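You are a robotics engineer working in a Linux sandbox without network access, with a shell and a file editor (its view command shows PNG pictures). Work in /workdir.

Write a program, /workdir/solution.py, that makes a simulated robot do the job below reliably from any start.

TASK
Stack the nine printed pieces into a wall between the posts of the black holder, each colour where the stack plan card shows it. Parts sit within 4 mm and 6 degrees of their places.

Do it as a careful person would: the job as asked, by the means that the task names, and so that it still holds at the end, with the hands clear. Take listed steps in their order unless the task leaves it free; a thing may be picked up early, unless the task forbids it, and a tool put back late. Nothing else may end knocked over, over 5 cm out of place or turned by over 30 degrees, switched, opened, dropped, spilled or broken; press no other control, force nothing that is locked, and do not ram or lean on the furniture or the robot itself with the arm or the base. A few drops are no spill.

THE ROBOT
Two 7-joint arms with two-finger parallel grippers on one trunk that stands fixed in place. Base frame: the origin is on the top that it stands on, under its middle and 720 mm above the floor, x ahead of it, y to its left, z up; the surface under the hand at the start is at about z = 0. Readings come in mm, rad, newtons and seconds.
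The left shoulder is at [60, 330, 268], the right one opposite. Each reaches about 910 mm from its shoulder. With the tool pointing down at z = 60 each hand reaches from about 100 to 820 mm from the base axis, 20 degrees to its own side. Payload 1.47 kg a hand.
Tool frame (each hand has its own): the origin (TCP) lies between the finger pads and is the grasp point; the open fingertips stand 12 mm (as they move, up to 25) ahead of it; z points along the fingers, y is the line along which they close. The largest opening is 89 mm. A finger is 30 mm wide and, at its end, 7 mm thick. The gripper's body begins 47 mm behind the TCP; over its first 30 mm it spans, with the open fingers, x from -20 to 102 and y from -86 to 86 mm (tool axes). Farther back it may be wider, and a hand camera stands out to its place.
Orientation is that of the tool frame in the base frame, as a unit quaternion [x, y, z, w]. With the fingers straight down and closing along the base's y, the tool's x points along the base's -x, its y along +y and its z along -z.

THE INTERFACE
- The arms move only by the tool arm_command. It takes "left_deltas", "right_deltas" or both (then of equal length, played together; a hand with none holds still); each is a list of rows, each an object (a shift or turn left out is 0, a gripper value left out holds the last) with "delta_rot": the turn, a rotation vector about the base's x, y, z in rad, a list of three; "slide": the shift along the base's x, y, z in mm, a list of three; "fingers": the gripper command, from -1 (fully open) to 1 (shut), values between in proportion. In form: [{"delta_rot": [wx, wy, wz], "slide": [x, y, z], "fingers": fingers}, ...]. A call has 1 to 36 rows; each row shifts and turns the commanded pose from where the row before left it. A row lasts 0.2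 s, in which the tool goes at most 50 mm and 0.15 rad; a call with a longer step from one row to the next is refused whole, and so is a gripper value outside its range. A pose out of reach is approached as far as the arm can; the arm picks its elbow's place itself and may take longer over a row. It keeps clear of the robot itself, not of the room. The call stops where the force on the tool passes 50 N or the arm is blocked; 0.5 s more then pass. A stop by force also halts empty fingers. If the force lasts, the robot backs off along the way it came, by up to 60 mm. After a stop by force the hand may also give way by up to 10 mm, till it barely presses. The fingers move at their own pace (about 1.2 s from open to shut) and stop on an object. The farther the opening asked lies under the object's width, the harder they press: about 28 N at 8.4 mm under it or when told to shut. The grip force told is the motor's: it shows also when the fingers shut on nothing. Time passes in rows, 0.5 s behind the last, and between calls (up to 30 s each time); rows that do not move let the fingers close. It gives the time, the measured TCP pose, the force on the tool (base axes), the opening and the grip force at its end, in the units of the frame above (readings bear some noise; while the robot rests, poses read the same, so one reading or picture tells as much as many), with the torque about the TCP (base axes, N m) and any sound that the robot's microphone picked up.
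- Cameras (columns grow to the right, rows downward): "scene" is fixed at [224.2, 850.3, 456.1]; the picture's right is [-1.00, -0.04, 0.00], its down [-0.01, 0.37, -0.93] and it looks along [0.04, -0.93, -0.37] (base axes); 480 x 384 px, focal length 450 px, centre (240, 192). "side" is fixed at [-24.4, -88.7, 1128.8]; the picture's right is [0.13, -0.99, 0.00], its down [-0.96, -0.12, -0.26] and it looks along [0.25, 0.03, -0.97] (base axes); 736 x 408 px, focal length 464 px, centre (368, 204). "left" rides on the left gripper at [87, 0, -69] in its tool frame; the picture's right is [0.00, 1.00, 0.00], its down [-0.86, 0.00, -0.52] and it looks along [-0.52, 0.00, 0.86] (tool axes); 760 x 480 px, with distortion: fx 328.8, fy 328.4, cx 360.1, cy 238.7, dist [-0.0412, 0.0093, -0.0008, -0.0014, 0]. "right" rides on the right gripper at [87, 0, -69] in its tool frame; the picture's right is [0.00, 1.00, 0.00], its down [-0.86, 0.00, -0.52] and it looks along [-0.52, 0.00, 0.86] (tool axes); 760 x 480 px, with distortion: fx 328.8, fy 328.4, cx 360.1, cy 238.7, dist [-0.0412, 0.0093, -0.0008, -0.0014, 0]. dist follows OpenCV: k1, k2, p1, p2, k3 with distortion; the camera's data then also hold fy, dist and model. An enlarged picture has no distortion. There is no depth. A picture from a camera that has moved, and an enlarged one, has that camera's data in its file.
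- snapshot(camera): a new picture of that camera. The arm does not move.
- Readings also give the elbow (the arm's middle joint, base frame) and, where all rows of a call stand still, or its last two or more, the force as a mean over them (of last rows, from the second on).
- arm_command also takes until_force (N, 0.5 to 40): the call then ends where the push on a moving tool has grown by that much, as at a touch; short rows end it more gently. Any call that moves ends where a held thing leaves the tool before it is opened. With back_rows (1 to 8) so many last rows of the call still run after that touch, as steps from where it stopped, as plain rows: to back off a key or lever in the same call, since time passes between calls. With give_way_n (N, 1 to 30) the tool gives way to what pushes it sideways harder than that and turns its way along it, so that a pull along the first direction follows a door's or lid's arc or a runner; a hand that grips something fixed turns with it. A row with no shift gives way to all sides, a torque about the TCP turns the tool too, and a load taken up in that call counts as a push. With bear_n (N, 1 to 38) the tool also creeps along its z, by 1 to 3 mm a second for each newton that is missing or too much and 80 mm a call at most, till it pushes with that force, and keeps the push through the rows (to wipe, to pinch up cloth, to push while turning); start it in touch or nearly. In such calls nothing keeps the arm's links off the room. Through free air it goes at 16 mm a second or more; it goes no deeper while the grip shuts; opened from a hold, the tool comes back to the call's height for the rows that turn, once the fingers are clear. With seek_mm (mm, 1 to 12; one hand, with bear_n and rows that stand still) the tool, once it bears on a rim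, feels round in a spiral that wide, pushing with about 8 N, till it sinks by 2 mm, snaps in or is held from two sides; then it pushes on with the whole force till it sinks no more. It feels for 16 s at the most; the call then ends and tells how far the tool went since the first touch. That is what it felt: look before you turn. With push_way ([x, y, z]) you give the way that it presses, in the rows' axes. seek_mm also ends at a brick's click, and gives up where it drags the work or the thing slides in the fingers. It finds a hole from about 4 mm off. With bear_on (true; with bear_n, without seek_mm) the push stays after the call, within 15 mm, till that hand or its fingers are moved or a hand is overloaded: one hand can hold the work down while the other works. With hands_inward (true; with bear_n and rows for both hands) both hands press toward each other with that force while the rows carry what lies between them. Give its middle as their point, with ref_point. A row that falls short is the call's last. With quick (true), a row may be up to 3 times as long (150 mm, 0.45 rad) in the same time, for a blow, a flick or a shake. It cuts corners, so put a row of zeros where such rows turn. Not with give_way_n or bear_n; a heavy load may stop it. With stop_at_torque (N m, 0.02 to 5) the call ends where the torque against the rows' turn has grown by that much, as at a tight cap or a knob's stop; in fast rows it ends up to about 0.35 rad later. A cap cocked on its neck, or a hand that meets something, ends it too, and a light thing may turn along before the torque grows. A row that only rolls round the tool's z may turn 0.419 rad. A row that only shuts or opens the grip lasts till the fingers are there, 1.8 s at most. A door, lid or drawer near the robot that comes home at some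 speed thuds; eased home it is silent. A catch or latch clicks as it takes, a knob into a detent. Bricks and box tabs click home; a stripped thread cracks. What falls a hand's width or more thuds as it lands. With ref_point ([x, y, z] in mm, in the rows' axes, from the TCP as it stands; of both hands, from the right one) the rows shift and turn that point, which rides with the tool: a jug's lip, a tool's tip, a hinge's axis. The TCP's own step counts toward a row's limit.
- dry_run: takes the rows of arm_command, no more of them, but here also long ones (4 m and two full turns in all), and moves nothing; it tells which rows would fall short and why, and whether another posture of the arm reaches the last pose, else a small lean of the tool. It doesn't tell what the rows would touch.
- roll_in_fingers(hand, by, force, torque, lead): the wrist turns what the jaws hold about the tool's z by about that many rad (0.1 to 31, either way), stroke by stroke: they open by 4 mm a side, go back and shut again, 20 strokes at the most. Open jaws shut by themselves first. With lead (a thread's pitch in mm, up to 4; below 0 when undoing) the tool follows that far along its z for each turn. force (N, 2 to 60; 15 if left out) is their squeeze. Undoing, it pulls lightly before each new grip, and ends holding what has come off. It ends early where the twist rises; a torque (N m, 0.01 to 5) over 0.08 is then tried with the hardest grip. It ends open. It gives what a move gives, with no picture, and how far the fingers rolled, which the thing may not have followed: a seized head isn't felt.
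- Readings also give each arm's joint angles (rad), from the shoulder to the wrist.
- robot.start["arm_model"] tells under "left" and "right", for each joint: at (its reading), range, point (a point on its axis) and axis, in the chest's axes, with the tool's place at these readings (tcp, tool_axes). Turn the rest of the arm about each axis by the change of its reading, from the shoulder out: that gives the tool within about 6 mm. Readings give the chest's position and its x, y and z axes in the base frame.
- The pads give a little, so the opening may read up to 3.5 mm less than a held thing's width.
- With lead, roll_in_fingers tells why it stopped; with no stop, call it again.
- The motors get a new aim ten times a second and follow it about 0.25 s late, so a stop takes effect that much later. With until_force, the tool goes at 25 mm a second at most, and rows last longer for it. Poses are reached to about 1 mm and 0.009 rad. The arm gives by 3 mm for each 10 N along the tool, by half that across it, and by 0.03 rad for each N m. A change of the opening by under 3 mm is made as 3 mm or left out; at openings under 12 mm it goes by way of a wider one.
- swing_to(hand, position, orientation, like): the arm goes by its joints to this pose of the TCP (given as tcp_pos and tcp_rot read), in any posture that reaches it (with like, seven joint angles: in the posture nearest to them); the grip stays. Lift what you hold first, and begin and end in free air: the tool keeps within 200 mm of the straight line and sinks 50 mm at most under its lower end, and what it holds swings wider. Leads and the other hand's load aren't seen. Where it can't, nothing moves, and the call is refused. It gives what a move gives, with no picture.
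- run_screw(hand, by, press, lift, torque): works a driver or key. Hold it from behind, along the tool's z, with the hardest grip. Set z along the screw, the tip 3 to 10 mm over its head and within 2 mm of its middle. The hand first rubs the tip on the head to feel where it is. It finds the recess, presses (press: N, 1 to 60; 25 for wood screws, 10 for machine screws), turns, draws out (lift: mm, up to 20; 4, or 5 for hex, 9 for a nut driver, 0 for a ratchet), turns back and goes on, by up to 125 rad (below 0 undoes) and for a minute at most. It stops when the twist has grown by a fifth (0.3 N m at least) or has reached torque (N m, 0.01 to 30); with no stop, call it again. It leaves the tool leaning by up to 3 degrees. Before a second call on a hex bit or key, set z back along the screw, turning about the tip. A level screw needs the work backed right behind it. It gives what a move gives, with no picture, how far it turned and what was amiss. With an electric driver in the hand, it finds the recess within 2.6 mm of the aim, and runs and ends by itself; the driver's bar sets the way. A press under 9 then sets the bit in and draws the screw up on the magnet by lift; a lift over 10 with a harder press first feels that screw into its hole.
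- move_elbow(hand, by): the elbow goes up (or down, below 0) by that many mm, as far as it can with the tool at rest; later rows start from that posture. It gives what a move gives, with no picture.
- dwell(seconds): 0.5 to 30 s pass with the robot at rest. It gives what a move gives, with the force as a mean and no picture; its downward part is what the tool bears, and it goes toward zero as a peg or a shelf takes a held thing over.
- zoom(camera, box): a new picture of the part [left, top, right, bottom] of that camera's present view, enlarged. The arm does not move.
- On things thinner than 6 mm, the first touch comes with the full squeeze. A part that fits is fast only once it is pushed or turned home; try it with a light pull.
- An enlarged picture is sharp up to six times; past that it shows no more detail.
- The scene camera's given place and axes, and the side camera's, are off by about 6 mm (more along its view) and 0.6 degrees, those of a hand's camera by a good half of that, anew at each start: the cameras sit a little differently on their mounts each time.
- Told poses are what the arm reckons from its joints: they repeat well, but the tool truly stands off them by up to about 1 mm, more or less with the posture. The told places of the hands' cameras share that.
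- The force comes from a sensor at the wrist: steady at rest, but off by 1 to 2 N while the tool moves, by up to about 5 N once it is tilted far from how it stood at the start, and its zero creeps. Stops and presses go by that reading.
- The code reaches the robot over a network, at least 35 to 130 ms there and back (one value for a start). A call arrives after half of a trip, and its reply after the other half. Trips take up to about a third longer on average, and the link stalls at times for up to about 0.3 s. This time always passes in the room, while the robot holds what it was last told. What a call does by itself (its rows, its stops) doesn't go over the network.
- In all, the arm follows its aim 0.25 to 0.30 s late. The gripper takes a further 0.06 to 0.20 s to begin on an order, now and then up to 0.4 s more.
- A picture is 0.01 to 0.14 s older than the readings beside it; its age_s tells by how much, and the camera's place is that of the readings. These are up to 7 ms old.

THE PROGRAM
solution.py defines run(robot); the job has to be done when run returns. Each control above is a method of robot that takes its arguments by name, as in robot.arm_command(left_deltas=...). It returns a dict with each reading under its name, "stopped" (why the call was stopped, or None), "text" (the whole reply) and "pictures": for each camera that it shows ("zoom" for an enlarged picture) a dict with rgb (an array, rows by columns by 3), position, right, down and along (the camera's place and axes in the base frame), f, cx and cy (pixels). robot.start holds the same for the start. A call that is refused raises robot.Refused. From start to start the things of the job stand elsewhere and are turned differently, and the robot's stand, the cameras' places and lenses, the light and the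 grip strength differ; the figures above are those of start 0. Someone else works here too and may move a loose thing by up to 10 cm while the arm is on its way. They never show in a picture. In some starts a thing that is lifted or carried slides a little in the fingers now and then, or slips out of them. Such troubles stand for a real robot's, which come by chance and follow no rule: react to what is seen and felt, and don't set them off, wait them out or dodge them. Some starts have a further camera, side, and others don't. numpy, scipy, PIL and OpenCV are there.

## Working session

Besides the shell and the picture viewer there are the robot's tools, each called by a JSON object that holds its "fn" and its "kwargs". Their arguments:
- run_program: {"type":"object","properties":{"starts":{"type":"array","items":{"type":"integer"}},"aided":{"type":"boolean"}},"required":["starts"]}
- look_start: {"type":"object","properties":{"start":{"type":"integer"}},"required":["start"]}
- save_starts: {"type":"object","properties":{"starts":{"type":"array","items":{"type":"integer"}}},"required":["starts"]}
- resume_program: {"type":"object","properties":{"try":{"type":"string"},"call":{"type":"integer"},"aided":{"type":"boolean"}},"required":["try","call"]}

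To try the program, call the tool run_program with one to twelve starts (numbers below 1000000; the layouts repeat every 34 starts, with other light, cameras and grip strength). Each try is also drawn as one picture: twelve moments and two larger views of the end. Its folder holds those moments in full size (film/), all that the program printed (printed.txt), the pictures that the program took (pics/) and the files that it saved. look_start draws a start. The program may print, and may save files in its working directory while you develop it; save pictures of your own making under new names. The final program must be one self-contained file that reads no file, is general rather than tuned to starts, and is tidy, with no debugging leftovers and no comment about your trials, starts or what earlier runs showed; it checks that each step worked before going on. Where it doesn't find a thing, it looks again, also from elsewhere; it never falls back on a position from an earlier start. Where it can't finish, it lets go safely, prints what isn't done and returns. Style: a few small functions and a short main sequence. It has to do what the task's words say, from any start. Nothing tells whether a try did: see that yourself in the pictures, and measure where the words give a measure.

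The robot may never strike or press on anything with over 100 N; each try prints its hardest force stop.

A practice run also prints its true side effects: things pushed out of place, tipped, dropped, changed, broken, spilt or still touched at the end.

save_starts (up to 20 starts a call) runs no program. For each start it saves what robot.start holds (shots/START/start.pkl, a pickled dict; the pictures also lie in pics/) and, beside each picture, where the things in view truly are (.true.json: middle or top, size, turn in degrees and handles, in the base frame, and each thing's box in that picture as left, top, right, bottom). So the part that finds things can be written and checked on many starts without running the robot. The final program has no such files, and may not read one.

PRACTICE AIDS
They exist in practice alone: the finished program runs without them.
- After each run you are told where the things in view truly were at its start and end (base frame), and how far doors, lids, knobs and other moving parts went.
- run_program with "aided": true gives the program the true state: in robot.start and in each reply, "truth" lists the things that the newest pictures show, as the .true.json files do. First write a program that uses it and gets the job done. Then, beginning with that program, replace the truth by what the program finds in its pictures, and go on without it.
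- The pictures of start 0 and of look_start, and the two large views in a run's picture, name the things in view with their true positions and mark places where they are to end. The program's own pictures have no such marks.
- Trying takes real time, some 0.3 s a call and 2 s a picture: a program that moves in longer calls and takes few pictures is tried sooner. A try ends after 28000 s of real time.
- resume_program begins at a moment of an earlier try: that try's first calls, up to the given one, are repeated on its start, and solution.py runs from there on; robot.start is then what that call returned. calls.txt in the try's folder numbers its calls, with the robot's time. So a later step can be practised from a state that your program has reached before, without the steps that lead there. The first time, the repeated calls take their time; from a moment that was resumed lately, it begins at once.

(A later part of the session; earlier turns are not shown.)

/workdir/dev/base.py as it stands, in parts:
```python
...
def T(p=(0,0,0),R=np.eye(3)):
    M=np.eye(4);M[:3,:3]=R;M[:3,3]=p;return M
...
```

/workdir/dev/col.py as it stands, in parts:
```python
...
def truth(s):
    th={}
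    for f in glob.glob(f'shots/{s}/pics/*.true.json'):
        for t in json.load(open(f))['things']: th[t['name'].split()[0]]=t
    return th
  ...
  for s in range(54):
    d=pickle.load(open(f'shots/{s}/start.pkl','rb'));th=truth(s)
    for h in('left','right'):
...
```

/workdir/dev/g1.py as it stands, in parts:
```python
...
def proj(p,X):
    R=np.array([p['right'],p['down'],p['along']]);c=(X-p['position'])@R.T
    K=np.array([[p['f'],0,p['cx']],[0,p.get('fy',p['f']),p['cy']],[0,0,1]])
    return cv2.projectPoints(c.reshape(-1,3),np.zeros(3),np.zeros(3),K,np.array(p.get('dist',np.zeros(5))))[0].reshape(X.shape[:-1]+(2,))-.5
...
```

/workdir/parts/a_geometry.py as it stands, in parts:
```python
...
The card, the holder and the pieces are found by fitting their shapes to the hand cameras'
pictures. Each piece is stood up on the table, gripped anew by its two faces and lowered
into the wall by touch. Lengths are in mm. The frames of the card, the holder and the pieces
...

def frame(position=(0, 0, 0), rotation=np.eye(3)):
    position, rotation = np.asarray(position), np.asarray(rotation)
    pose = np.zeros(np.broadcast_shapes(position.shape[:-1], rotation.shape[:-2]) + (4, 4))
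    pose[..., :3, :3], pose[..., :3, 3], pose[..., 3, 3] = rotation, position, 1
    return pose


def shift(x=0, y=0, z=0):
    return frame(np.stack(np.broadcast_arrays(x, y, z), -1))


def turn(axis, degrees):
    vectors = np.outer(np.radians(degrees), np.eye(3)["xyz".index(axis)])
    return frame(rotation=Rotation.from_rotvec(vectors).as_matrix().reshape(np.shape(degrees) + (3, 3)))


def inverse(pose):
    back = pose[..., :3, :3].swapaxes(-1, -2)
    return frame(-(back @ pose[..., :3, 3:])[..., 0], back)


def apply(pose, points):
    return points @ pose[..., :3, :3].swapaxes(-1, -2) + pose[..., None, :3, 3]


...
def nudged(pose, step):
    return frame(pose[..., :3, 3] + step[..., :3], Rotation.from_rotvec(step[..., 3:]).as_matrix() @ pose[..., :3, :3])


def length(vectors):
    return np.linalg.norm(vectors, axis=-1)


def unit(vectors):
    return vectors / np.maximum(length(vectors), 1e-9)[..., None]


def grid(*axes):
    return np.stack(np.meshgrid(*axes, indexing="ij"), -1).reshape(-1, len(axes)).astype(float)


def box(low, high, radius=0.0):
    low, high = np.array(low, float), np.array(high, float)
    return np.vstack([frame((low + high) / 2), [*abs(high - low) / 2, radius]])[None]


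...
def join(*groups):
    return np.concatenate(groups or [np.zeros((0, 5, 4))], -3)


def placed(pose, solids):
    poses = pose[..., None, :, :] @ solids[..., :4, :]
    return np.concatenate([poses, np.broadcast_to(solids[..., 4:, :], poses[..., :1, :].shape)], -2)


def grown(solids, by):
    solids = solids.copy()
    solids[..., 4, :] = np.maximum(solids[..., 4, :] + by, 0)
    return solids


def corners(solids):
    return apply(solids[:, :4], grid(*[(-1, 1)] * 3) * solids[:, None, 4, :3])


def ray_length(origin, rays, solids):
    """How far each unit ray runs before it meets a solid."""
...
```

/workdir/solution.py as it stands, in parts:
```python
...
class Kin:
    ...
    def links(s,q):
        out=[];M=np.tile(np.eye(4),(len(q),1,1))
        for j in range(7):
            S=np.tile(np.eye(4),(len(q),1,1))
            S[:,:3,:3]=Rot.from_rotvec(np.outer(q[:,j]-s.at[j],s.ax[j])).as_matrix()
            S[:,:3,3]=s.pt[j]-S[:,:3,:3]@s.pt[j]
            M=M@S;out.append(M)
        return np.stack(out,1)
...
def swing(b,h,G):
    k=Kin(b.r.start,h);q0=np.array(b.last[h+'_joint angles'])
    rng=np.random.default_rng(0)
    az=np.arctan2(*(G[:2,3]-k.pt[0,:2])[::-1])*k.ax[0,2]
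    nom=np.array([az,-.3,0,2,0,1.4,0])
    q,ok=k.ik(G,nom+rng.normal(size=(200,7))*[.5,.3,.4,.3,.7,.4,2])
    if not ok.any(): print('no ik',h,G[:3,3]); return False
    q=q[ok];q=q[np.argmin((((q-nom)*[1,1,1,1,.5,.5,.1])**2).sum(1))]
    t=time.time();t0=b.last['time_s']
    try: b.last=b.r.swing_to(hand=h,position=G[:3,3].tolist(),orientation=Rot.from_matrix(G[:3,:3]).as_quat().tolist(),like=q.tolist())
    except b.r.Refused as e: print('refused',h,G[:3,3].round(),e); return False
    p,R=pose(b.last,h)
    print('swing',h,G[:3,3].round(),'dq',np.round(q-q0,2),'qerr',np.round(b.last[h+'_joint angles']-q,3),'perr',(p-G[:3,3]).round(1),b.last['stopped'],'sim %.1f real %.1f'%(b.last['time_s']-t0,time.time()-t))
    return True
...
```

View /workdir/dev/m.png

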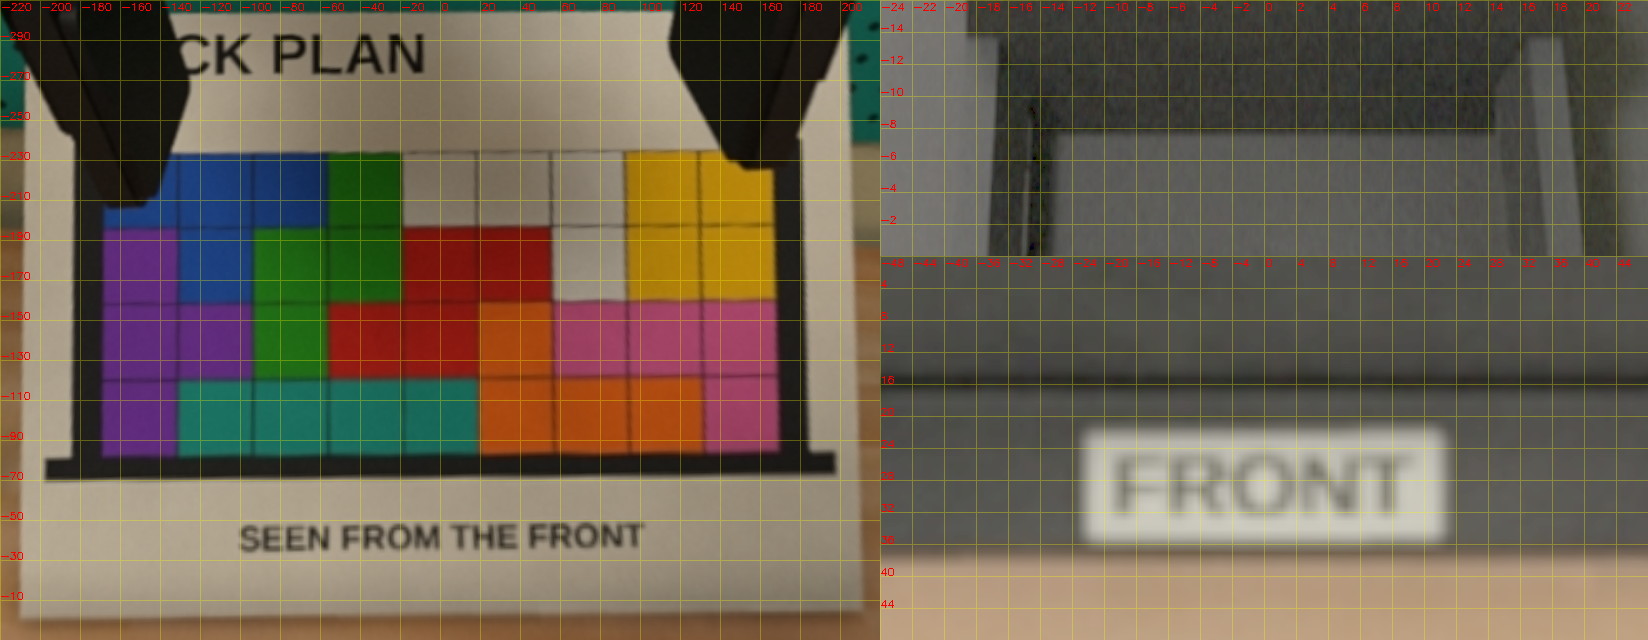

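```bash
cd /workdir
cat > dev/carve.py <<'EOF'
from g1 import *
import sys; sys.path.insert(0,'parts')
from a_geometry import grid,apply
rng={0:(130,350),1:(200,480),2:(440,640),3:(490,760),4:(720,980),5:(830,1000)}
out=[]
for h in('left','right'):
  acc={};
  for s in range(54):
    d=pickle.load(open(f'shots/{s}/start.pkl','rb'));k=Kin(d,h)
    L=k.links(np.array([d[h+'_joint angles']]))[0]@np.linalg.inv(k.links(np.zeros((1,7)))[0])
    for c in('side','scene'):
      if c not in d['pictures']: continue
      p=d['pictures'][c];hsv=cv2.cvtColor(p['rgb'],cv2.COLOR_RGB2HSV);bad=(hsv[...,1]>85)&(hsv[...,2]>50)|((hsv[...,2]<105)&(hsv[...,2]>55))
      for j,(a,b) in rng.items():
        g=grid(np.arange(-170,130,6),np.arange(-150,150,6),np.arange(a,b,6));uv=proj({**p},apply(L[j],g+k.pt[0]*[1,1,0])[:1]*0) if 0 else None
        X=(apply(L[j],g+k.pt[0]*[1,1,0])-p['position'])@np.c_[p['right'],p['down'],p['along']];uv=(X[:,:2]/X[:,2:]*p['f']+[p['cx'],p['cy']]).astype(int)
        ok=(uv>=0).all(1)&(uv<bad.shape[::-1]).all(1);A=acc.setdefault(j,np.zeros((2,len(g))));A[0]+=ok;A[1,ok]+=bad[uv[ok,1],uv[ok,0]]
  for ax in(1,0):
    row=[]
    for j,(a,b) in rng.items():
      f=((acc[j][1]+.5)/(acc[j][0]+1)).reshape(50,50,-1).min(ax).T
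      im=cv2.resize((255*np.clip(1-f*3,0,1)).astype('u1'),None,fx=6,fy=6);im=cv2.cvtColor(np.pad(im,((0,290-im.shape[0]),(0,0))),cv2.COLOR_GRAY2BGR)
      o=-170 if ax==1 else -150
      for x in range(-150,150,50): cv2.line(im,(x-o+3,0),(x-o+3,300),(0,140,0));cv2.putText(im,str(x),(x-o,285),0,.35,(0,0,255))
      for z in range(150,1000,50):
        if a<z<b: cv2.line(im,(0,z-a+3),(300,z-a+3),(0,140,0));cv2.putText(im,str(z),(0,z-a),0,.35,(0,0,255))
      row.append(im)
    out.append(np.hstack(row))
cv2.imwrite('dev/m.png',cv2.resize(np.vstack(out),None,fx=.85,fy=.85,interpolation=cv2.INTER_AREA))
EOF
time python3 dev/carve.py
```

```text
real	0m14.883s
user	0m26.794s
sys	0m1.770s
```

View /workdir/dev/m.png

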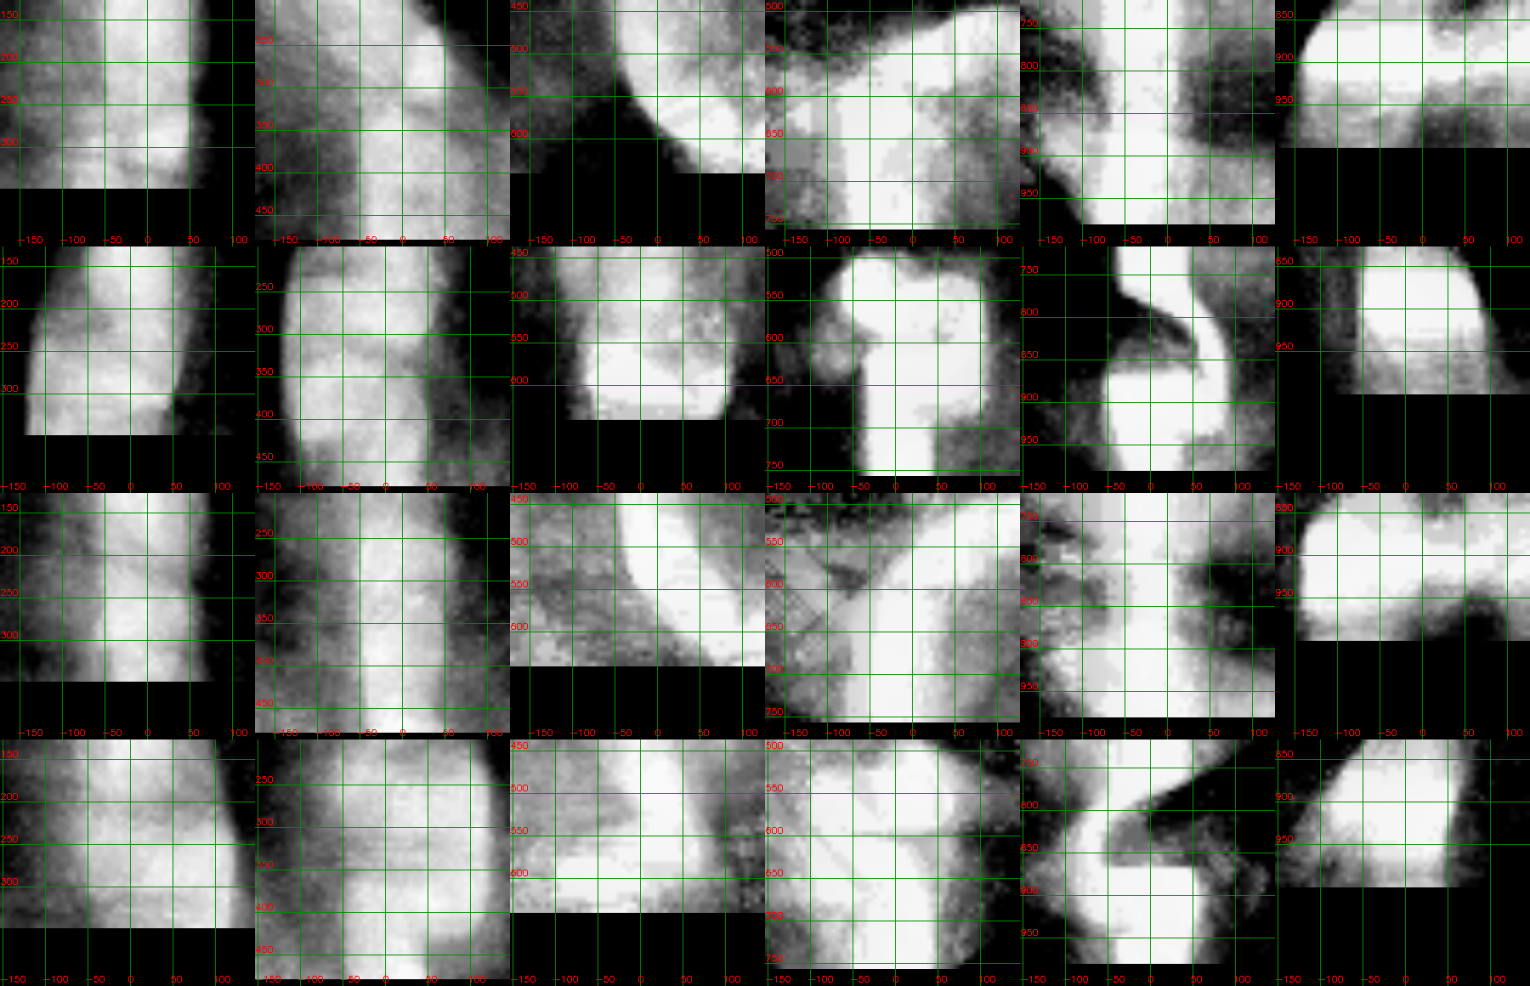

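```bash
cd /workdir; cat >> parts/a_geometry.py <<'EOF'

def separation(solids, half):
    """A lower bound of the distance from each solid to the box with these half sizes at the origin."""
    centre, sides, radius = solids[:, :3, 3], solids[:, :3, :3], solids[:, 4, 3]
    own = sides.swapaxes(1, 2)
    axes = unit(np.concatenate([(centre - np.clip(centre, -half, half))[:, None], own, 0 * own + np.eye(3)]
                               + [np.cross(own, axis) for axis in np.eye(3)], 1))
    spread = (abs(axes @ sides) * (solids[:, 4, :3] - radius[:, None])[:, None]).sum(2)
    return (abs(axes @ centre[..., None])[..., 0] - abs(axes) @ half - spread).max(1) - radius


def clearance(groups, obstacles, enough=20.0):
    """The least gap between each group of solids and the obstacles, counted up to enough."""
    least = np.full(len(groups), enough)
    solids = groups.reshape(-1, 5, 4)
    centres = solids[:, :3, 3].copy()
    bounds = length(solids[:, 4, :3] - solids[:, 4, 3:]) + solids[:, 4, 3] + enough
    for local, (*half, radius) in zip(inverse(obstacles[:, :4]), obstacles[:, 4]):
        core = np.array(half) - radius
        outside = np.maximum(abs(apply(local, centres)) - core, 0)
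        near = np.flatnonzero(np.einsum("ij,ij->i", outside, outside) < (bounds + radius) ** 2)
        near = near[least[near // groups.shape[1]] > 0]
        if len(near):
            np.minimum.at(least, near // groups.shape[1], separation(placed(local, solids[near]), core) - radius)
    return least

EOF
cat > parts/b_shapes.py <<'EOF'

# ---------------------------------------------------------------- the things of the job

PITCH, CUBE, COLUMNS, ROWS = 28.0, 27.0, 9, 4
PLATE = 8.0
HOLDER = join(box((-152, -38, 0), (152, 38, PLATE), 1), *[part for side in (-1, 1) for part in (
    box((side * 126.5, -18.5, PLATE), (side * 138.5, 18.5, 116)),
    box((side * 130.5, -18.5, 116), (side * 138.5, 18.5, 124)),
    box((-126.5, side * 14.5, PLATE), (126.5, side * 18.5, 14)))])
CARD_FACE, CARD_CELL, CARD_MARGIN = turn("x", -30), 38.0, 80.0
CARD = join(placed(CARD_FACE, box((-210, 0, 0), (210, 4, 305))), box((-205, 60, 0), (205, 195, 100)))
# The wall behind the card and the room for what hangs on it, in the card's frame.
BACK_WALL = join(box((-2000, 195, -100), (2000, 400, 1500)), box((-2000, 135, 470), (2000, 400, 1500)))
TABLE = box((-2000, -2000, -200), (2000, 2000, 0))
MAST = join(box((-47, -47, -40), (47, 47, 85), 30), box((-120, -30, 55), (75, 30, 108), 8),
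            placed(shift(z=100) @ turn("y", -16), box((-20, -17, 0), (20, 17, 800), 12)),
            box((-330, -130, 640), (-90, 130, 950), 20))
# Hue in degrees from and to, and the least saturation, once the table's colour is WOOD.
HUES = {"pink": (310, 356, 0.3), "red": (352, 372, 0.68), "orange": (13, 34, 0.77), "yellow": (37, 62, 0.62),
        "green": (80, 146, 0.4), "teal": (148, 196, 0.35), "blue": (200, 246, 0.35), "purple": (250, 308, 0.3)}
COLOURS = [*HUES, "white"]
LABELS = COLOURS + ["black", "wood"]
WOOD = np.array([172.0, 130.0, 91.0])


@dataclass(eq=False)
class Thing:
    colour: str
    shape: np.ndarray
    pose: np.ndarray = None
    slot: np.ndarray = None     # a piece's place in the holder's frame
    seated: bool = False

    @property
    def solids(self):
        return join() if self.pose is None else placed(self.pose, self.shape)


def piece_from_plan(colour, plan):
    rows, columns = np.nonzero(plan == colour)
    cells = np.c_[(columns - (COLUMNS - 1) / 2) * PITCH, 0 * rows, PLATE + CUBE / 2 + rows * PITCH]
    middle = cells.mean(0)
    cubes = [box(cell - CUBE / 2, cell + CUBE / 2, 1) for cell in cells - middle]
    return Thing(colour, join(*cubes), slot=frame(middle))


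def symmetries(shape):
    """The turns that bring a piece's outline onto itself."""
    cells = shape[:, :3, 3]
    turns = [turn("y", quarter) @ turn("z", half) for quarter in (0, 90, 180, 270) for half in (0, 180)]
    return np.array([t for t in turns if length(apply(t, cells)[:, None] - cells).min(1).max() < 1])


def rests(shape):
    """The poses in which a piece rests on the table, each with the lean (rad) that would tip it."""
    found = [(shift(z=CUBE / 2) @ turn("x", side), 1.0) for side in (-90, 90)]
    profile = corners(shape).reshape(-1, 3)[:, ::2]
    hull = profile[ConvexHull(profile).vertices]
    for first, second in zip(hull, np.roll(hull, -1, 0)):
        along = unit(second - first)
        height = first @ (along[1], -along[0])
        lean = np.arctan2(min(-first @ along, second @ along), height)
        if lean > 0.1:
            found.append((shift(z=height) @ turn("y", np.degrees(np.arctan2(along[1], along[0]))), lean))
    return found

EOF
cat > parts/c_vision.py <<'EOF'

# ---------------------------------------------------------------- seeing

BOX_EDGES = np.array([edge for edge in product((-1, 0, 1), repeat=3) if edge.count(0) == 1])
# How far (mm, rad) a fit may move each kind of unknown.
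ON_TABLE = np.diag([8, 8, 0.05, 5e-4, 5e-4, 0.2])
ANYHOW = np.diag([8, 8, 8, 0.2, 0.2, 0.2])
FIXED = np.zeros((6, 6))
IN_FINGERS = (5, 0.3, 5, 0.004, 0.15, 0.004)
IN_WALL = (0.5, 0.5, 0.3, 0.003, 0.01, 0.01)
ARM_ERROR = (0.4, 0.4, 0.4, 7e-4, 7e-4, 7e-4)
MOUNT_ERROR = (3, 3, 3, 0.006, 0.006, 0.006)


def freedom(pose, spreads):
    """Spreads along and about a pose's own axes, as a matrix in base axes."""
    return np.kron(np.eye(2), pose[:3, :3]) * spreads


def table_colour(rgb):
    hue, saturation, value = cv2.split(cv2.cvtColor(rgb.astype(np.float32), cv2.COLOR_RGB2HSV))
    wood = (hue > 8) & (hue < 45) & (saturation > 0.3) & (saturation < 0.75) & (value > 80)
    return np.median(rgb[wood], 0) if wood.any() else WOOD


def label_pixels(rgb):
    hue, saturation, value = cv2.split(cv2.cvtColor(cv2.GaussianBlur(rgb, (0, 0), 0.8), cv2.COLOR_RGB2HSV))
    labels = np.full(hue.shape, LABELS.index("wood"), np.uint8)
    labels[saturation < 0.3] = LABELS.index("white")
    labels[value < 62] = LABELS.index("black")
    for index, (low, high, least) in enumerate(HUES.values()):
        vivid = (saturation > least) & (saturation * value > (30 if low < 70 or low > 300 else 14))
        labels[vivid & ((hue - low) % 360 < high - low)] = index
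    return labels


class View:
    """A picture without distortion or colour cast, and the solids that may hide things in it."""

    def __init__(self, picture, wood, blockers, mount=np.eye(4)):
        self.lens = np.array([[picture["f"], 0, picture["cx"] - 0.5],
                              [0, picture.get("fy", picture["f"]), picture["cy"] - 0.5], [0, 0, 1]])
        rgb = cv2.undistort(picture["rgb"], self.lens, np.array(picture.get("dist", np.zeros(5)), float))
        self.rgb = (rgb * (WOOD / wood)).astype(np.float32)
        self.labels = label_pixels(self.rgb)
        self.size = np.array(self.labels.shape[::-1])
        axes = Rotation.from_matrix(np.c_[picture["right"], picture["down"], picture["along"]])
        self.told = self.pose = frame(picture["position"], axes.as_matrix()) @ mount
        self.blockers = blockers

    @property
    def eye(self):
        return self.pose[:3, 3]

    def project(self, points):
        seen = (points - self.eye) @ (self.pose[:3, :3] @ self.lens.T)
        return np.where(seen[..., 2:] > 10, seen[..., :2] / np.maximum(seen[..., 2:], 10), -1e3)

    def shows(self, pixels):
        return ((pixels > 2) & (pixels < self.size - 3)).all(-1)

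    def rays(self, pixels):
        return unit(np.c_[pixels, np.ones(len(pixels))] @ (self.pose[:3, :3] @ np.linalg.inv(self.lens)).T)

    def sees(self, points, others=join()):
        free = ray_length(self.eye, unit(points - self.eye), join(self.blockers, others))
        return self.shows(self.project(points)) & (free > length(points - self.eye) - 3)

    def hidden(self, others=join()):
        """The mask of the pixels that blockers or other solids cover."""
        columns, rows = self.size // 6
        rays = self.rays((grid(range(rows), range(columns))[:, ::-1] + 0.5) * self.size / (columns, rows))
        covered = np.isfinite(ray_length(self.eye, rays, join(self.blockers, others))).reshape(rows, columns)
        return cv2.resize(covered.astype(np.float32), tuple(self.size)) > 0.5

    def sample(self, image, points):
        """The image's values where the points appear, 0 outside of it."""
        pixels = np.clip(np.rint(self.project(points)), -1, self.size).astype(int)
        return np.pad(image, (0, 1))[pixels[..., 1], pixels[..., 0]]


def outline(solids, eye):
    """Points on the outline of some solids as seen from eye, with their outward normals."""
    core = solids[:, 4, :3] - solids[:, 4, 3:]
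    facing = BOX_EDGES * apply(inverse(solids[:, :4]), eye[None]) > core[:, None]
    which, edge = np.nonzero(facing.sum(2) == 1)
    counts = np.ceil((core[which] * (BOX_EDGES[edge] == 0)).sum(1) / 2.5).astype(int)
    spots = np.concatenate([(2 * np.arange(count) + 1) / count - 1 for count in counts])
    which, edge = np.repeat(which, counts), BOX_EDGES[np.repeat(edge, counts)]
    offset, along, outward = (np.einsum("nij,nj->ni", solids[which, :3, :3], vectors) for vectors in (
        np.where(edge, edge, spots[:, None]) * core[which], 1.0 * (edge == 0), edge))
    points = solids[which, :3, 3] + offset
    normals = unit(np.cross(points - eye, along))
    normals *= np.sign((normals * outward).sum(1))[:, None]
    points += normals * solids[which, 4, 3:]
    outer = np.isinf(ray_length(eye, unit(points + 2 * normals - eye), grown(solids, 0.5)))
    return points[outer], normals[outer]


def edge_offsets(view, thing, others, reach):
    """The visible outline points and normals, how far outside of each the picture has the
    thing's edge (NaN where it has none within reach), and the size of a pixel there."""
    points, normals = outline(thing.solids, view.eye)
    seen = view.sees(points, others) & view.sees(points - 2 * normals, others)
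    points, normals = points[seen], normals[seen]
    pixel = (points - view.eye) @ view.pose[:3, 2] / view.lens[0, 0]
    if not seen.any():
        return points, normals, pixel, pixel
    steps = np.arange(-32, 33)
    spans = np.maximum(reach, 5 * pixel)[:, None] * steps / 24
    where = view.project(points[:, None] + spans[..., None] * normals[:, None]).astype(np.float32)
    labels = cv2.remap(view.labels, where, None, cv2.INTER_NEAREST, borderMode=cv2.BORDER_REPLICATE)
    colours = cv2.remap(view.rgb, where, None, cv2.INTER_LINEAR, borderMode=cv2.BORDER_REPLICATE)
    apart = steps - steps[:, None]
    drop = (labels == LABELS.index(thing.colour)) @ (np.sign(apart) * (abs(apart) <= 8) * (abs(steps) <= 24) / 8)
    best = (drop - 0.008 * abs(steps)).argmax(1)
    change = length(np.gradient(colours, axis=1)) ** 3 * (abs(apart[best]) <= 10) + 1e-9
    offsets = (change * spans).sum(1) / change.sum(1)
    return points, normals, np.where(drop[np.arange(len(best)), best] > 0.6, offsets, np.nan), pixel


def support(view, thing, others):
    """How many points of a thing's visible outline the picture bears out, and how many there are."""
    _, _, offsets, pixel = edge_offsets(view, thing, others, 1.5)
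    return int((abs(offsets) < 0.5 + pixel).sum()), len(offsets)


def lever(points, normals, pose):
    return np.c_[normals, np.cross(points - pose[:3, 3], normals)]


def adjust(views, freedoms, others=join(), reaches=(8, 5, 3, 1.5, 1.5), arm_error=0.0, mount_error=0.0):
    """Moves things and cameras, as far as each is free to, till the outlines lie on the edges seen.
    Returns the correction that the views' camera mount needs."""
    things = list(freedoms)
    starts = [item.pose for item in things + views]
    unknown = np.zeros((len(starts) + 1, 6))
    for reach in reaches:
        system, pull = np.eye(unknown.size), -unknown.ravel()
        for (i, thing), (j, view) in product(enumerate(things), enumerate(views, len(things))):
            cover = join(others, *[other.solids for other in things if other is not thing])
            found = edge_offsets(view, thing, cover, reach)
            points, normals, offsets, pixel = (part[np.isfinite(found[2])] for part in found)
            slopes = np.zeros((len(points),) + unknown.shape)
            slopes[:, i] = lever(points, normals, thing.pose) @ freedoms[thing]
            slopes[:, j] = -lever(points, normals, view.pose) @ freedom(view.pose, arm_error)
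            slopes[:, -1] = -lever(points, normals, view.pose) @ freedom(view.pose, mount_error)
            slopes, noise = slopes.reshape(len(points), unknown.size), 0.15 + 0.5 * pixel
            weights = 1 / noise ** 2 / (1 + (offsets / np.maximum(noise, 0.5 * reach - 0.5)) ** 2) ** 2
            system += slopes.T * weights @ slopes
            pull += slopes.T * weights @ offsets
        unknown += np.linalg.solve(system, pull).reshape(-1, 6)
        mount = nudged(np.eye(4), unknown[-1] * mount_error)
        for item, start, step in zip(things + views, starts, unknown):
            item.pose = (nudged(start, freedoms[item] @ step) if item in freedoms
                         else start @ mount @ nudged(np.eye(4), step * arm_error))
    return mount


def agreement(evidence, poses):
    """How well each pose suits the evidence: triples of a view, votes for its pixels and model points."""
    return sum(view.sample(votes, apply(poses, points)).mean(-1) for view, votes, points in evidence)


def best_placing(evidence, places, step, rest=np.eye(4)):
    """The pose on the table that suits the evidence best, sought from a grid of x, y and heading."""
    def poses(rows):
        return shift(rows[:, 0], rows[:, 1]) @ turn("z", rows[:, 2]) @ rest

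    for scale in (0.5, 0.25, 0.12, 0.06, 0):
        scores = np.concatenate([agreement(evidence, poses(places[i:i + 4000])) for i in range(0, len(places), 4000)])
        best = places[np.argsort(-scores)[:6]]
        places = (best[:, None] + grid(*[(-1, 0, 1)] * 3) * step * scale).reshape(-1, 3)
    return poses(best)[0], scores.max()


def find_pattern(views, pattern, step, others=join()):
    """The pose on the table at which the views show the pattern's colours at its points, or None."""
    evidence, coverage = [], []
    for view in views:
        free = 1 - view.hidden(others).astype(np.int8)
        for names, points in pattern:
            evidence.append((view, (2 * np.isin(LABELS, names).astype(np.int8) - 1)[view.labels] * free, points))
            coverage.append((view, free, points))
    places = grid(np.arange(100, 800, step[0]), np.arange(-600, 601, step[1]), np.arange(-180, 1, step[2]))
    pose, score = best_placing(evidence, places, step)
    return pose if score > max(0.6 * len(pattern), 0.5 * agreement(coverage, pose)) else None


def card_cells():
    across, up = (np.arange(COLUMNS) - (COLUMNS - 1) / 2) * CARD_CELL, CARD_MARGIN + (np.arange(ROWS) + 0.5) * CARD_CELL
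    return grid(up, [0], across)[:, ::-1]


def find_card(views):
    paper = np.r_[grid(range(-180, 181, 60), [0], (18, 60, 248)), grid((-198, 198), [0], range(40, 300, 50))]
    drawn = np.r_[grid(range(-180, 181, 90), [0], [75]), grid((-178, 178), [0], (110, 160, 210))]
    pattern = [(list(HUES), card_cells()), (["white"], paper), (["black"], drawn)]
    return find_pattern(views, [(names, apply(CARD_FACE, points)) for names, points in pattern], (20, 20, 7.5))


def find_holder(views, card):
    body = np.r_[grid((-140, -90, -40, 40, 90, 140), (-26, 26), [PLATE]), grid((-132, 132), [0], (40, 75, 110))]
    around = np.r_[grid(range(-140, 141, 56), (-58, 58), [0]), grid((-172, 172), (-30, 30), [0])]
    return find_pattern(views, [(["black"], body), (["wood"], around)], (20, 20, 7.5), card.solids)


def read_plan(views, card):
    """The colour of each cell on the card, bottom row first; None unless each colour has four."""
    spots = apply(card.pose @ CARD_FACE, (card_cells()[:, None] + grid((-8, 0, 8), [0], (-8, 0, 8))).reshape(-1, 3))
    votes = sum(np.eye(len(LABELS))[view.sample(view.labels, spots)] * view.sees(spots)[:, None] for view in views)
    votes = votes.reshape(ROWS, COLUMNS, -1, len(LABELS)).sum(2)[..., :len(COLOURS)]
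    plan = np.array(COLOURS)[votes.argmax(2)]
    return plan if votes.max(2).min() >= 5 and all((plan == colour).sum() == 4 for colour in COLOURS) else None


def blobs(view, mask):
    """Where on the table the largest piece-sized patches of a mask lie."""
    _, _, stats, middles = cv2.connectedComponentsWithStats(
        cv2.morphologyEx(mask.astype(np.uint8), cv2.MORPH_CLOSE, np.ones((5, 5))))
    rays = view.rays(middles[1:])
    distance = (CUBE / 2 - view.eye[2]) / np.minimum(rays[:, 2], -1e-3)
    area = stats[1:, cv2.CC_STAT_AREA] * (distance / view.lens[0, 0]) ** 2 * (rays @ view.pose[:3, 2]) ** 3
    likely = np.flatnonzero((area > 1200) & (area < 16000) & (distance < 750) & (rays[:, 2] < -0.35))
    return (view.eye + rays * distance[:, None])[likely[np.argsort(abs(area[likely] - 4000))[:3]]]


def find_piece(view, piece, others):
    """The pose of a loose piece in a view, or None."""
    mask = view.labels == LABELS.index(piece.colour)
    if not len(blobs(view, mask)):
        return None
    free = ~view.hidden(others)
    votes = (mask.astype(np.int8) - (view.labels == LABELS.index("wood"))) * free
    evidence = [(view, votes, corners(grown(piece.shape, -3)).reshape(-1, 3))]
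    found = []
    for middle in blobs(view, mask & free):
        guesses = []
        for rest, _ in rests(piece.shape):
            spot = middle + (view.eye - middle) * (rest[2, 3] - middle[2]) / (view.eye[2] - middle[2])
            places = grid(range(-16, 17, 8), range(-16, 17, 8), range(0, 360, 15)) + (*spot[:2], 0)
            guesses.append(best_placing(evidence, places, (8, 8, 15), rest))
        for pose, score in guesses:
            if score > max(0.45, max(other for _, other in guesses) - 0.15):
                trial = Thing(piece.colour, piece.shape, pose)
                adjust([view], {trial: ON_TABLE}, others)
                good, total = support(view, trial, others)
                if good > max(35, 0.7 * total):
                    found.append((good / (total + 10) + 0.03 * abs(pose[2, 1]), trial.pose))
    return max(found, key=lambda entry: entry[0])[1] if found else None

EOF
cat > dev/t1.py <<'EOF'
import pickle,time,sys,json,glob
exec(''.join(open(f'parts/{n}.py').read() for n in('a_geometry','b_shapes','c_vision')))
np.set_printoptions(precision=1,suppress=True,linewidth=170)
from col import truth
PAL=np.array([[180,100,255],[0,0,255],[0,128,255],[0,255,255],[0,200,0],[160,160,0],[255,60,0],[160,0,120],[255,255,255],[0,0,0],[90,110,130]],'u1')
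def xyh(T): return np.r_[T[:2,3],np.degrees(np.arctan2(T[1,0],T[0,0]))]
ims=[];L={}
for s in range(int(sys.argv[1]),int(sys.argv[2])):
    d=pickle.load(open(f'shots/{s}/start.pkl','rb'));th=truth(s);t=time.time();V={}
    for c,p in d['pictures'].items():
        bl=MAST
        if c in('left','right'):
            bl=join(bl,placed(frame(d[c+'_tcp_pos'],Rotation.from_quat(d[c+'_tcp_rot']).as_matrix()),join(*[box((-19,k*41,-60),(19,k*62,15)) for k in(-1,1)])))
        if c!='side': V[c]=View(p,table_colour(p['rgb']),bl)
    vs=list(V.values());card=Thing('white',CARD,find_card(vs))
    if card.pose is None: print(s,'no card');continue
    H=find_holder(vs,card);plan=read_plan(vs,card);t1=time.time()-t
    e=xyh(card.pose@shift(y=96.5))-np.r_[th['stack']['centre'][:2],th['stack']['yaw']] if 'stack' in th else None
    out=''
    P=np.array([[dict(P='purple',T='teal',O='orange',K='pink',G='green',R='red',B='blue',W='white',Y='yellow')[c] for c in r] for r in['PTTTTOOOK','PPGRROKKK','PBGGRRWYY','BBBGWWWYY']])
    for c in('left','right'):
        for col in COLOURS:
            pc=piece_from_plan(col,P);T=find_piece(V[c],pc,join(grown(card.solids,6),placed(card.pose,BACK_WALL),Thing('black',HOLDER,H).solids))
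            if T is not None:
                cc=corners(pc.shape).reshape(-1,3);er=apply(T,(cc.min(0)+cc.max(0))[None]/2)[0]-th[col]['centre'];out+=' %s%.0f/%.0f'%(col[:2],length(er),abs((xyh(T)[2]-th[col]['yaw']+45)%90-45))+('' if abs(T[2,1])>.9 else 'UP')
    print(s,e,None if H is None else xyh(H),plan is not None and (plan==P).all(),'%.1f %.1f'%(t1,time.time()-t-t1),out)
    L[s]=(card.pose,H)
    if s in(3,9,10,13): ims+=[PAL[V[c].labels] for c in('left','right')]
pickle.dump(L,open('dev/layouts.pkl','wb'))
if ims: cv2.imwrite('dev/m.png',cv2.resize(np.vstack([np.hstack(ims[i:i+4]) for i in(0,4)]),None,fx=.6,fy=.6,interpolation=cv2.INTER_AREA))
EOF
export OMP_NUM_THREADS=1 OPENBLAS_NUM_THREADS=1; time python3 dev/t1.py 0 34
```

```text
0 [ 1.39 -1.73  0.78] [281.4  -55.   -87.68] True 1.0 0.5  or1/0 gr2/0 te2/0
1 [ 3.22 -1.71 -1.32] [281.4  -58.8  -88.58] True 1.0 0.7  or8/0 gr7/0 te7/0 pi5/1 wh5/1
2 [ 0.45 -0.16  1.12] [288.8  -51.2  -88.65] True 1.1 0.9  or1/0 gr1/0 te1/1 pi7/0 or2/0 gr2/0 te4/0 wh4/1
3 [ 4.77 -4.7   1.45] [ 367.6   187.6  -134.55] False 1.0 0.9  or6/0 ye6/0 gr6/1 bl5/0 or4/0 gr3/0 te4/0 bl4/1 wh6/0
4 None [328.8  305.   -87.68] True 1.0 0.8  ye7/1 gr5/1 bl4/0 wh1018/19UP pi2/0 or21/0UP te2/2 pu1/0 wh1/0
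5 [ 2.47 -5.6  -1.42] [326.4  -55.   -87.68] False 1.0 0.8  or5/1 gr2/1 te7/0 bl2/0 wh17/1 pi4/0 re4/1 or1/0 gr1/0 te1/0 wh4/0
6 [-4.5  -1.96 -0.45] [327.4  -45.   -93.75] True 1.0 0.8  or5/1 pi3/1 or2/0 gr4/0 te1/0 bl4/0
7 [-2.37  3.57  0.13] [ 373.8  -181.2   -47.33] True 1.0 0.6  pi2/0 re4/0 pu1/0
8 [-1.78 -1.09  0.32] [331.4  287.6  -91.35] True 1.0 0.8  ye5/1 gr2/0 bl3/0 wh987/26UP pi4/0 te5/0 wh4/0
9 [ 1.95 -3.21  3.32] [ 370.  190. -135.] True 1.0 1.0  or5/1 ye3/0 gr4/0 bl4/1 or2/0 gr5/0 bl5/1
10 [ 0.5 12.4  0. ] [336.4  192.6  -89.48] True 1.0 0.8  or1/0 gr3/0 te1/0 pi5/0 gr11/0 te10/0 wh5/1
11 no card
12 [ 1.62 11.51  1.32] [342.4  -47.6  -90.45] True 1.0 0.6  or2/1 gr2/0 te2/1 pi3/1 or1/0 gr3/0 te2/0
13 [ 0.59  3.74 -0.03] [ 377.4   192.6  -130.35] True 1.0 0.9  or5/0 ye5/0 gr5/0 te6/0 bl4/1 or7/0 gr10/0 te5/1 wh39/12UP
14 no card
15 [-1.35 -0.24 -0.12] [326.4  -51.2  -90.52] False 1.0 0.8  or4/0 gr5/0 te4/1 or4/0 gr8/1 te2/0 wh4/0
16 [3.9 0.2 0. ] [290.   -52.6  -89.03] True 1.0 0.7  or1/1 te2/0 or7/0 te4/0 wh3/0
17 [2.07 3.47 0.35] [286.2  -36.2  -91.42] True 1.0 0.6  or2/0 gr2/0 te1/0 te4/0
18 None [340.   310.   -91.42] True 1.0 0.9  or7/1 ye5/0 gr9/1 bl6/0 wh974/39UP pi7/0 re5/0 te9/1 wh7/0
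19 [-6.55  7.36 -0.12] [286.2  -57.4  -90.98] True 1.0 0.8  or4/0 gr4/0 te4/0 pi9/0 re8/0 or4/0 gr3/0 te3/0 wh7/0
20 [10.99  1.55 -2.3 ] [ 376.2   182.6  -135.97] False 1.0 0.9  or7/1 ye7/0 gr8/1 te8/0 bl7/0 or7/1 te2/1 bl14/2 wh5/1
21 [ 7.85  1.76 -0.12] [290.   -50.   -91.88] True 1.0 0.9  or3/0 gr1/0 te4/1 pi3/1 or6/1 gr8/0 te6/0 bl9/0 wh4/0
22 [-3.1  -0.08 -0.52] [320. -85. -90.] True 1.1 0.7  or4/1 gr4/1 te4/1 gr9/1 te7/0
23 [0.7  1.56 0.45] [326.4  198.8  -90.98] True 1.1 0.7  or1/1 gr4/0 te2/1 pi2/0 te6/0 wh1/1
24 [ 1.67  0.2  -1.42] [341.2  -43.8  -90.45] False 1.1 0.7  or5/0 gr4/1 te5/1 pi3/0 or3/0 gr7/0 te2/0 wh2/0
25 [ 0.45 -0.24 -0.12] [333.6  -63.6  -90.98] True 1.0 0.7  or3/0 gr4/0 te4/0 or13/0UP gr7/0 te2/0
26 [ 2.27 -0.2   0.58] [343.8  -46.2  -90.45] True 1.1 1.0  or9/0 gr8/1 te11/1 bl8/1 pi5/1 or3/0 te4/0 wh4/1
27 [ 1.82 -0.51  0.68] [326.4  -60.   -90.45] True 1.1 1.0  or4/0 ye4/0 gr4/1 te3/0 pi13/1 or8/0 te4/0 wh7/1
28 [-1.02 -1.8  -0.15] [328.8 -61.2 -93.3] True 1.1 0.7  or4/0 gr3/0 te4/0 pi13/0 or4/1 gr9/3 te5/0 wh8/0
29 None [ 371.4   196.2  -135.97] True 1.0 1.0  or7/0 ye5/1 gr6/0 te8/0 bl4/1 pi2/2 bl6/0 wh3/1
30 no card
31 [ 5.12 -0.91  0.58] [ 382.4   190.   -130.35] True 1.2 1.2  or5/1 ye3/0 gr4/0 te6/0 bl2/1 or6/0 gr8/0 te4/1 bl8/0 wh2/1
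32 [ 1.79 -3.53  0.78] [287.4  -43.8  -88.58] False 1.1 1.0  or1/0 te1/0 pi5/0 or6/0 gr6/0 te6/1 bl5/0 wh5/0
33 [1.7 0.6 0. ] [236.2  -45.   -87.68] True 1.1 0.7  or6/1 te5/1 te3/0
real	0m59.946s
user	0m59.837s
sys	0m0.668s
```

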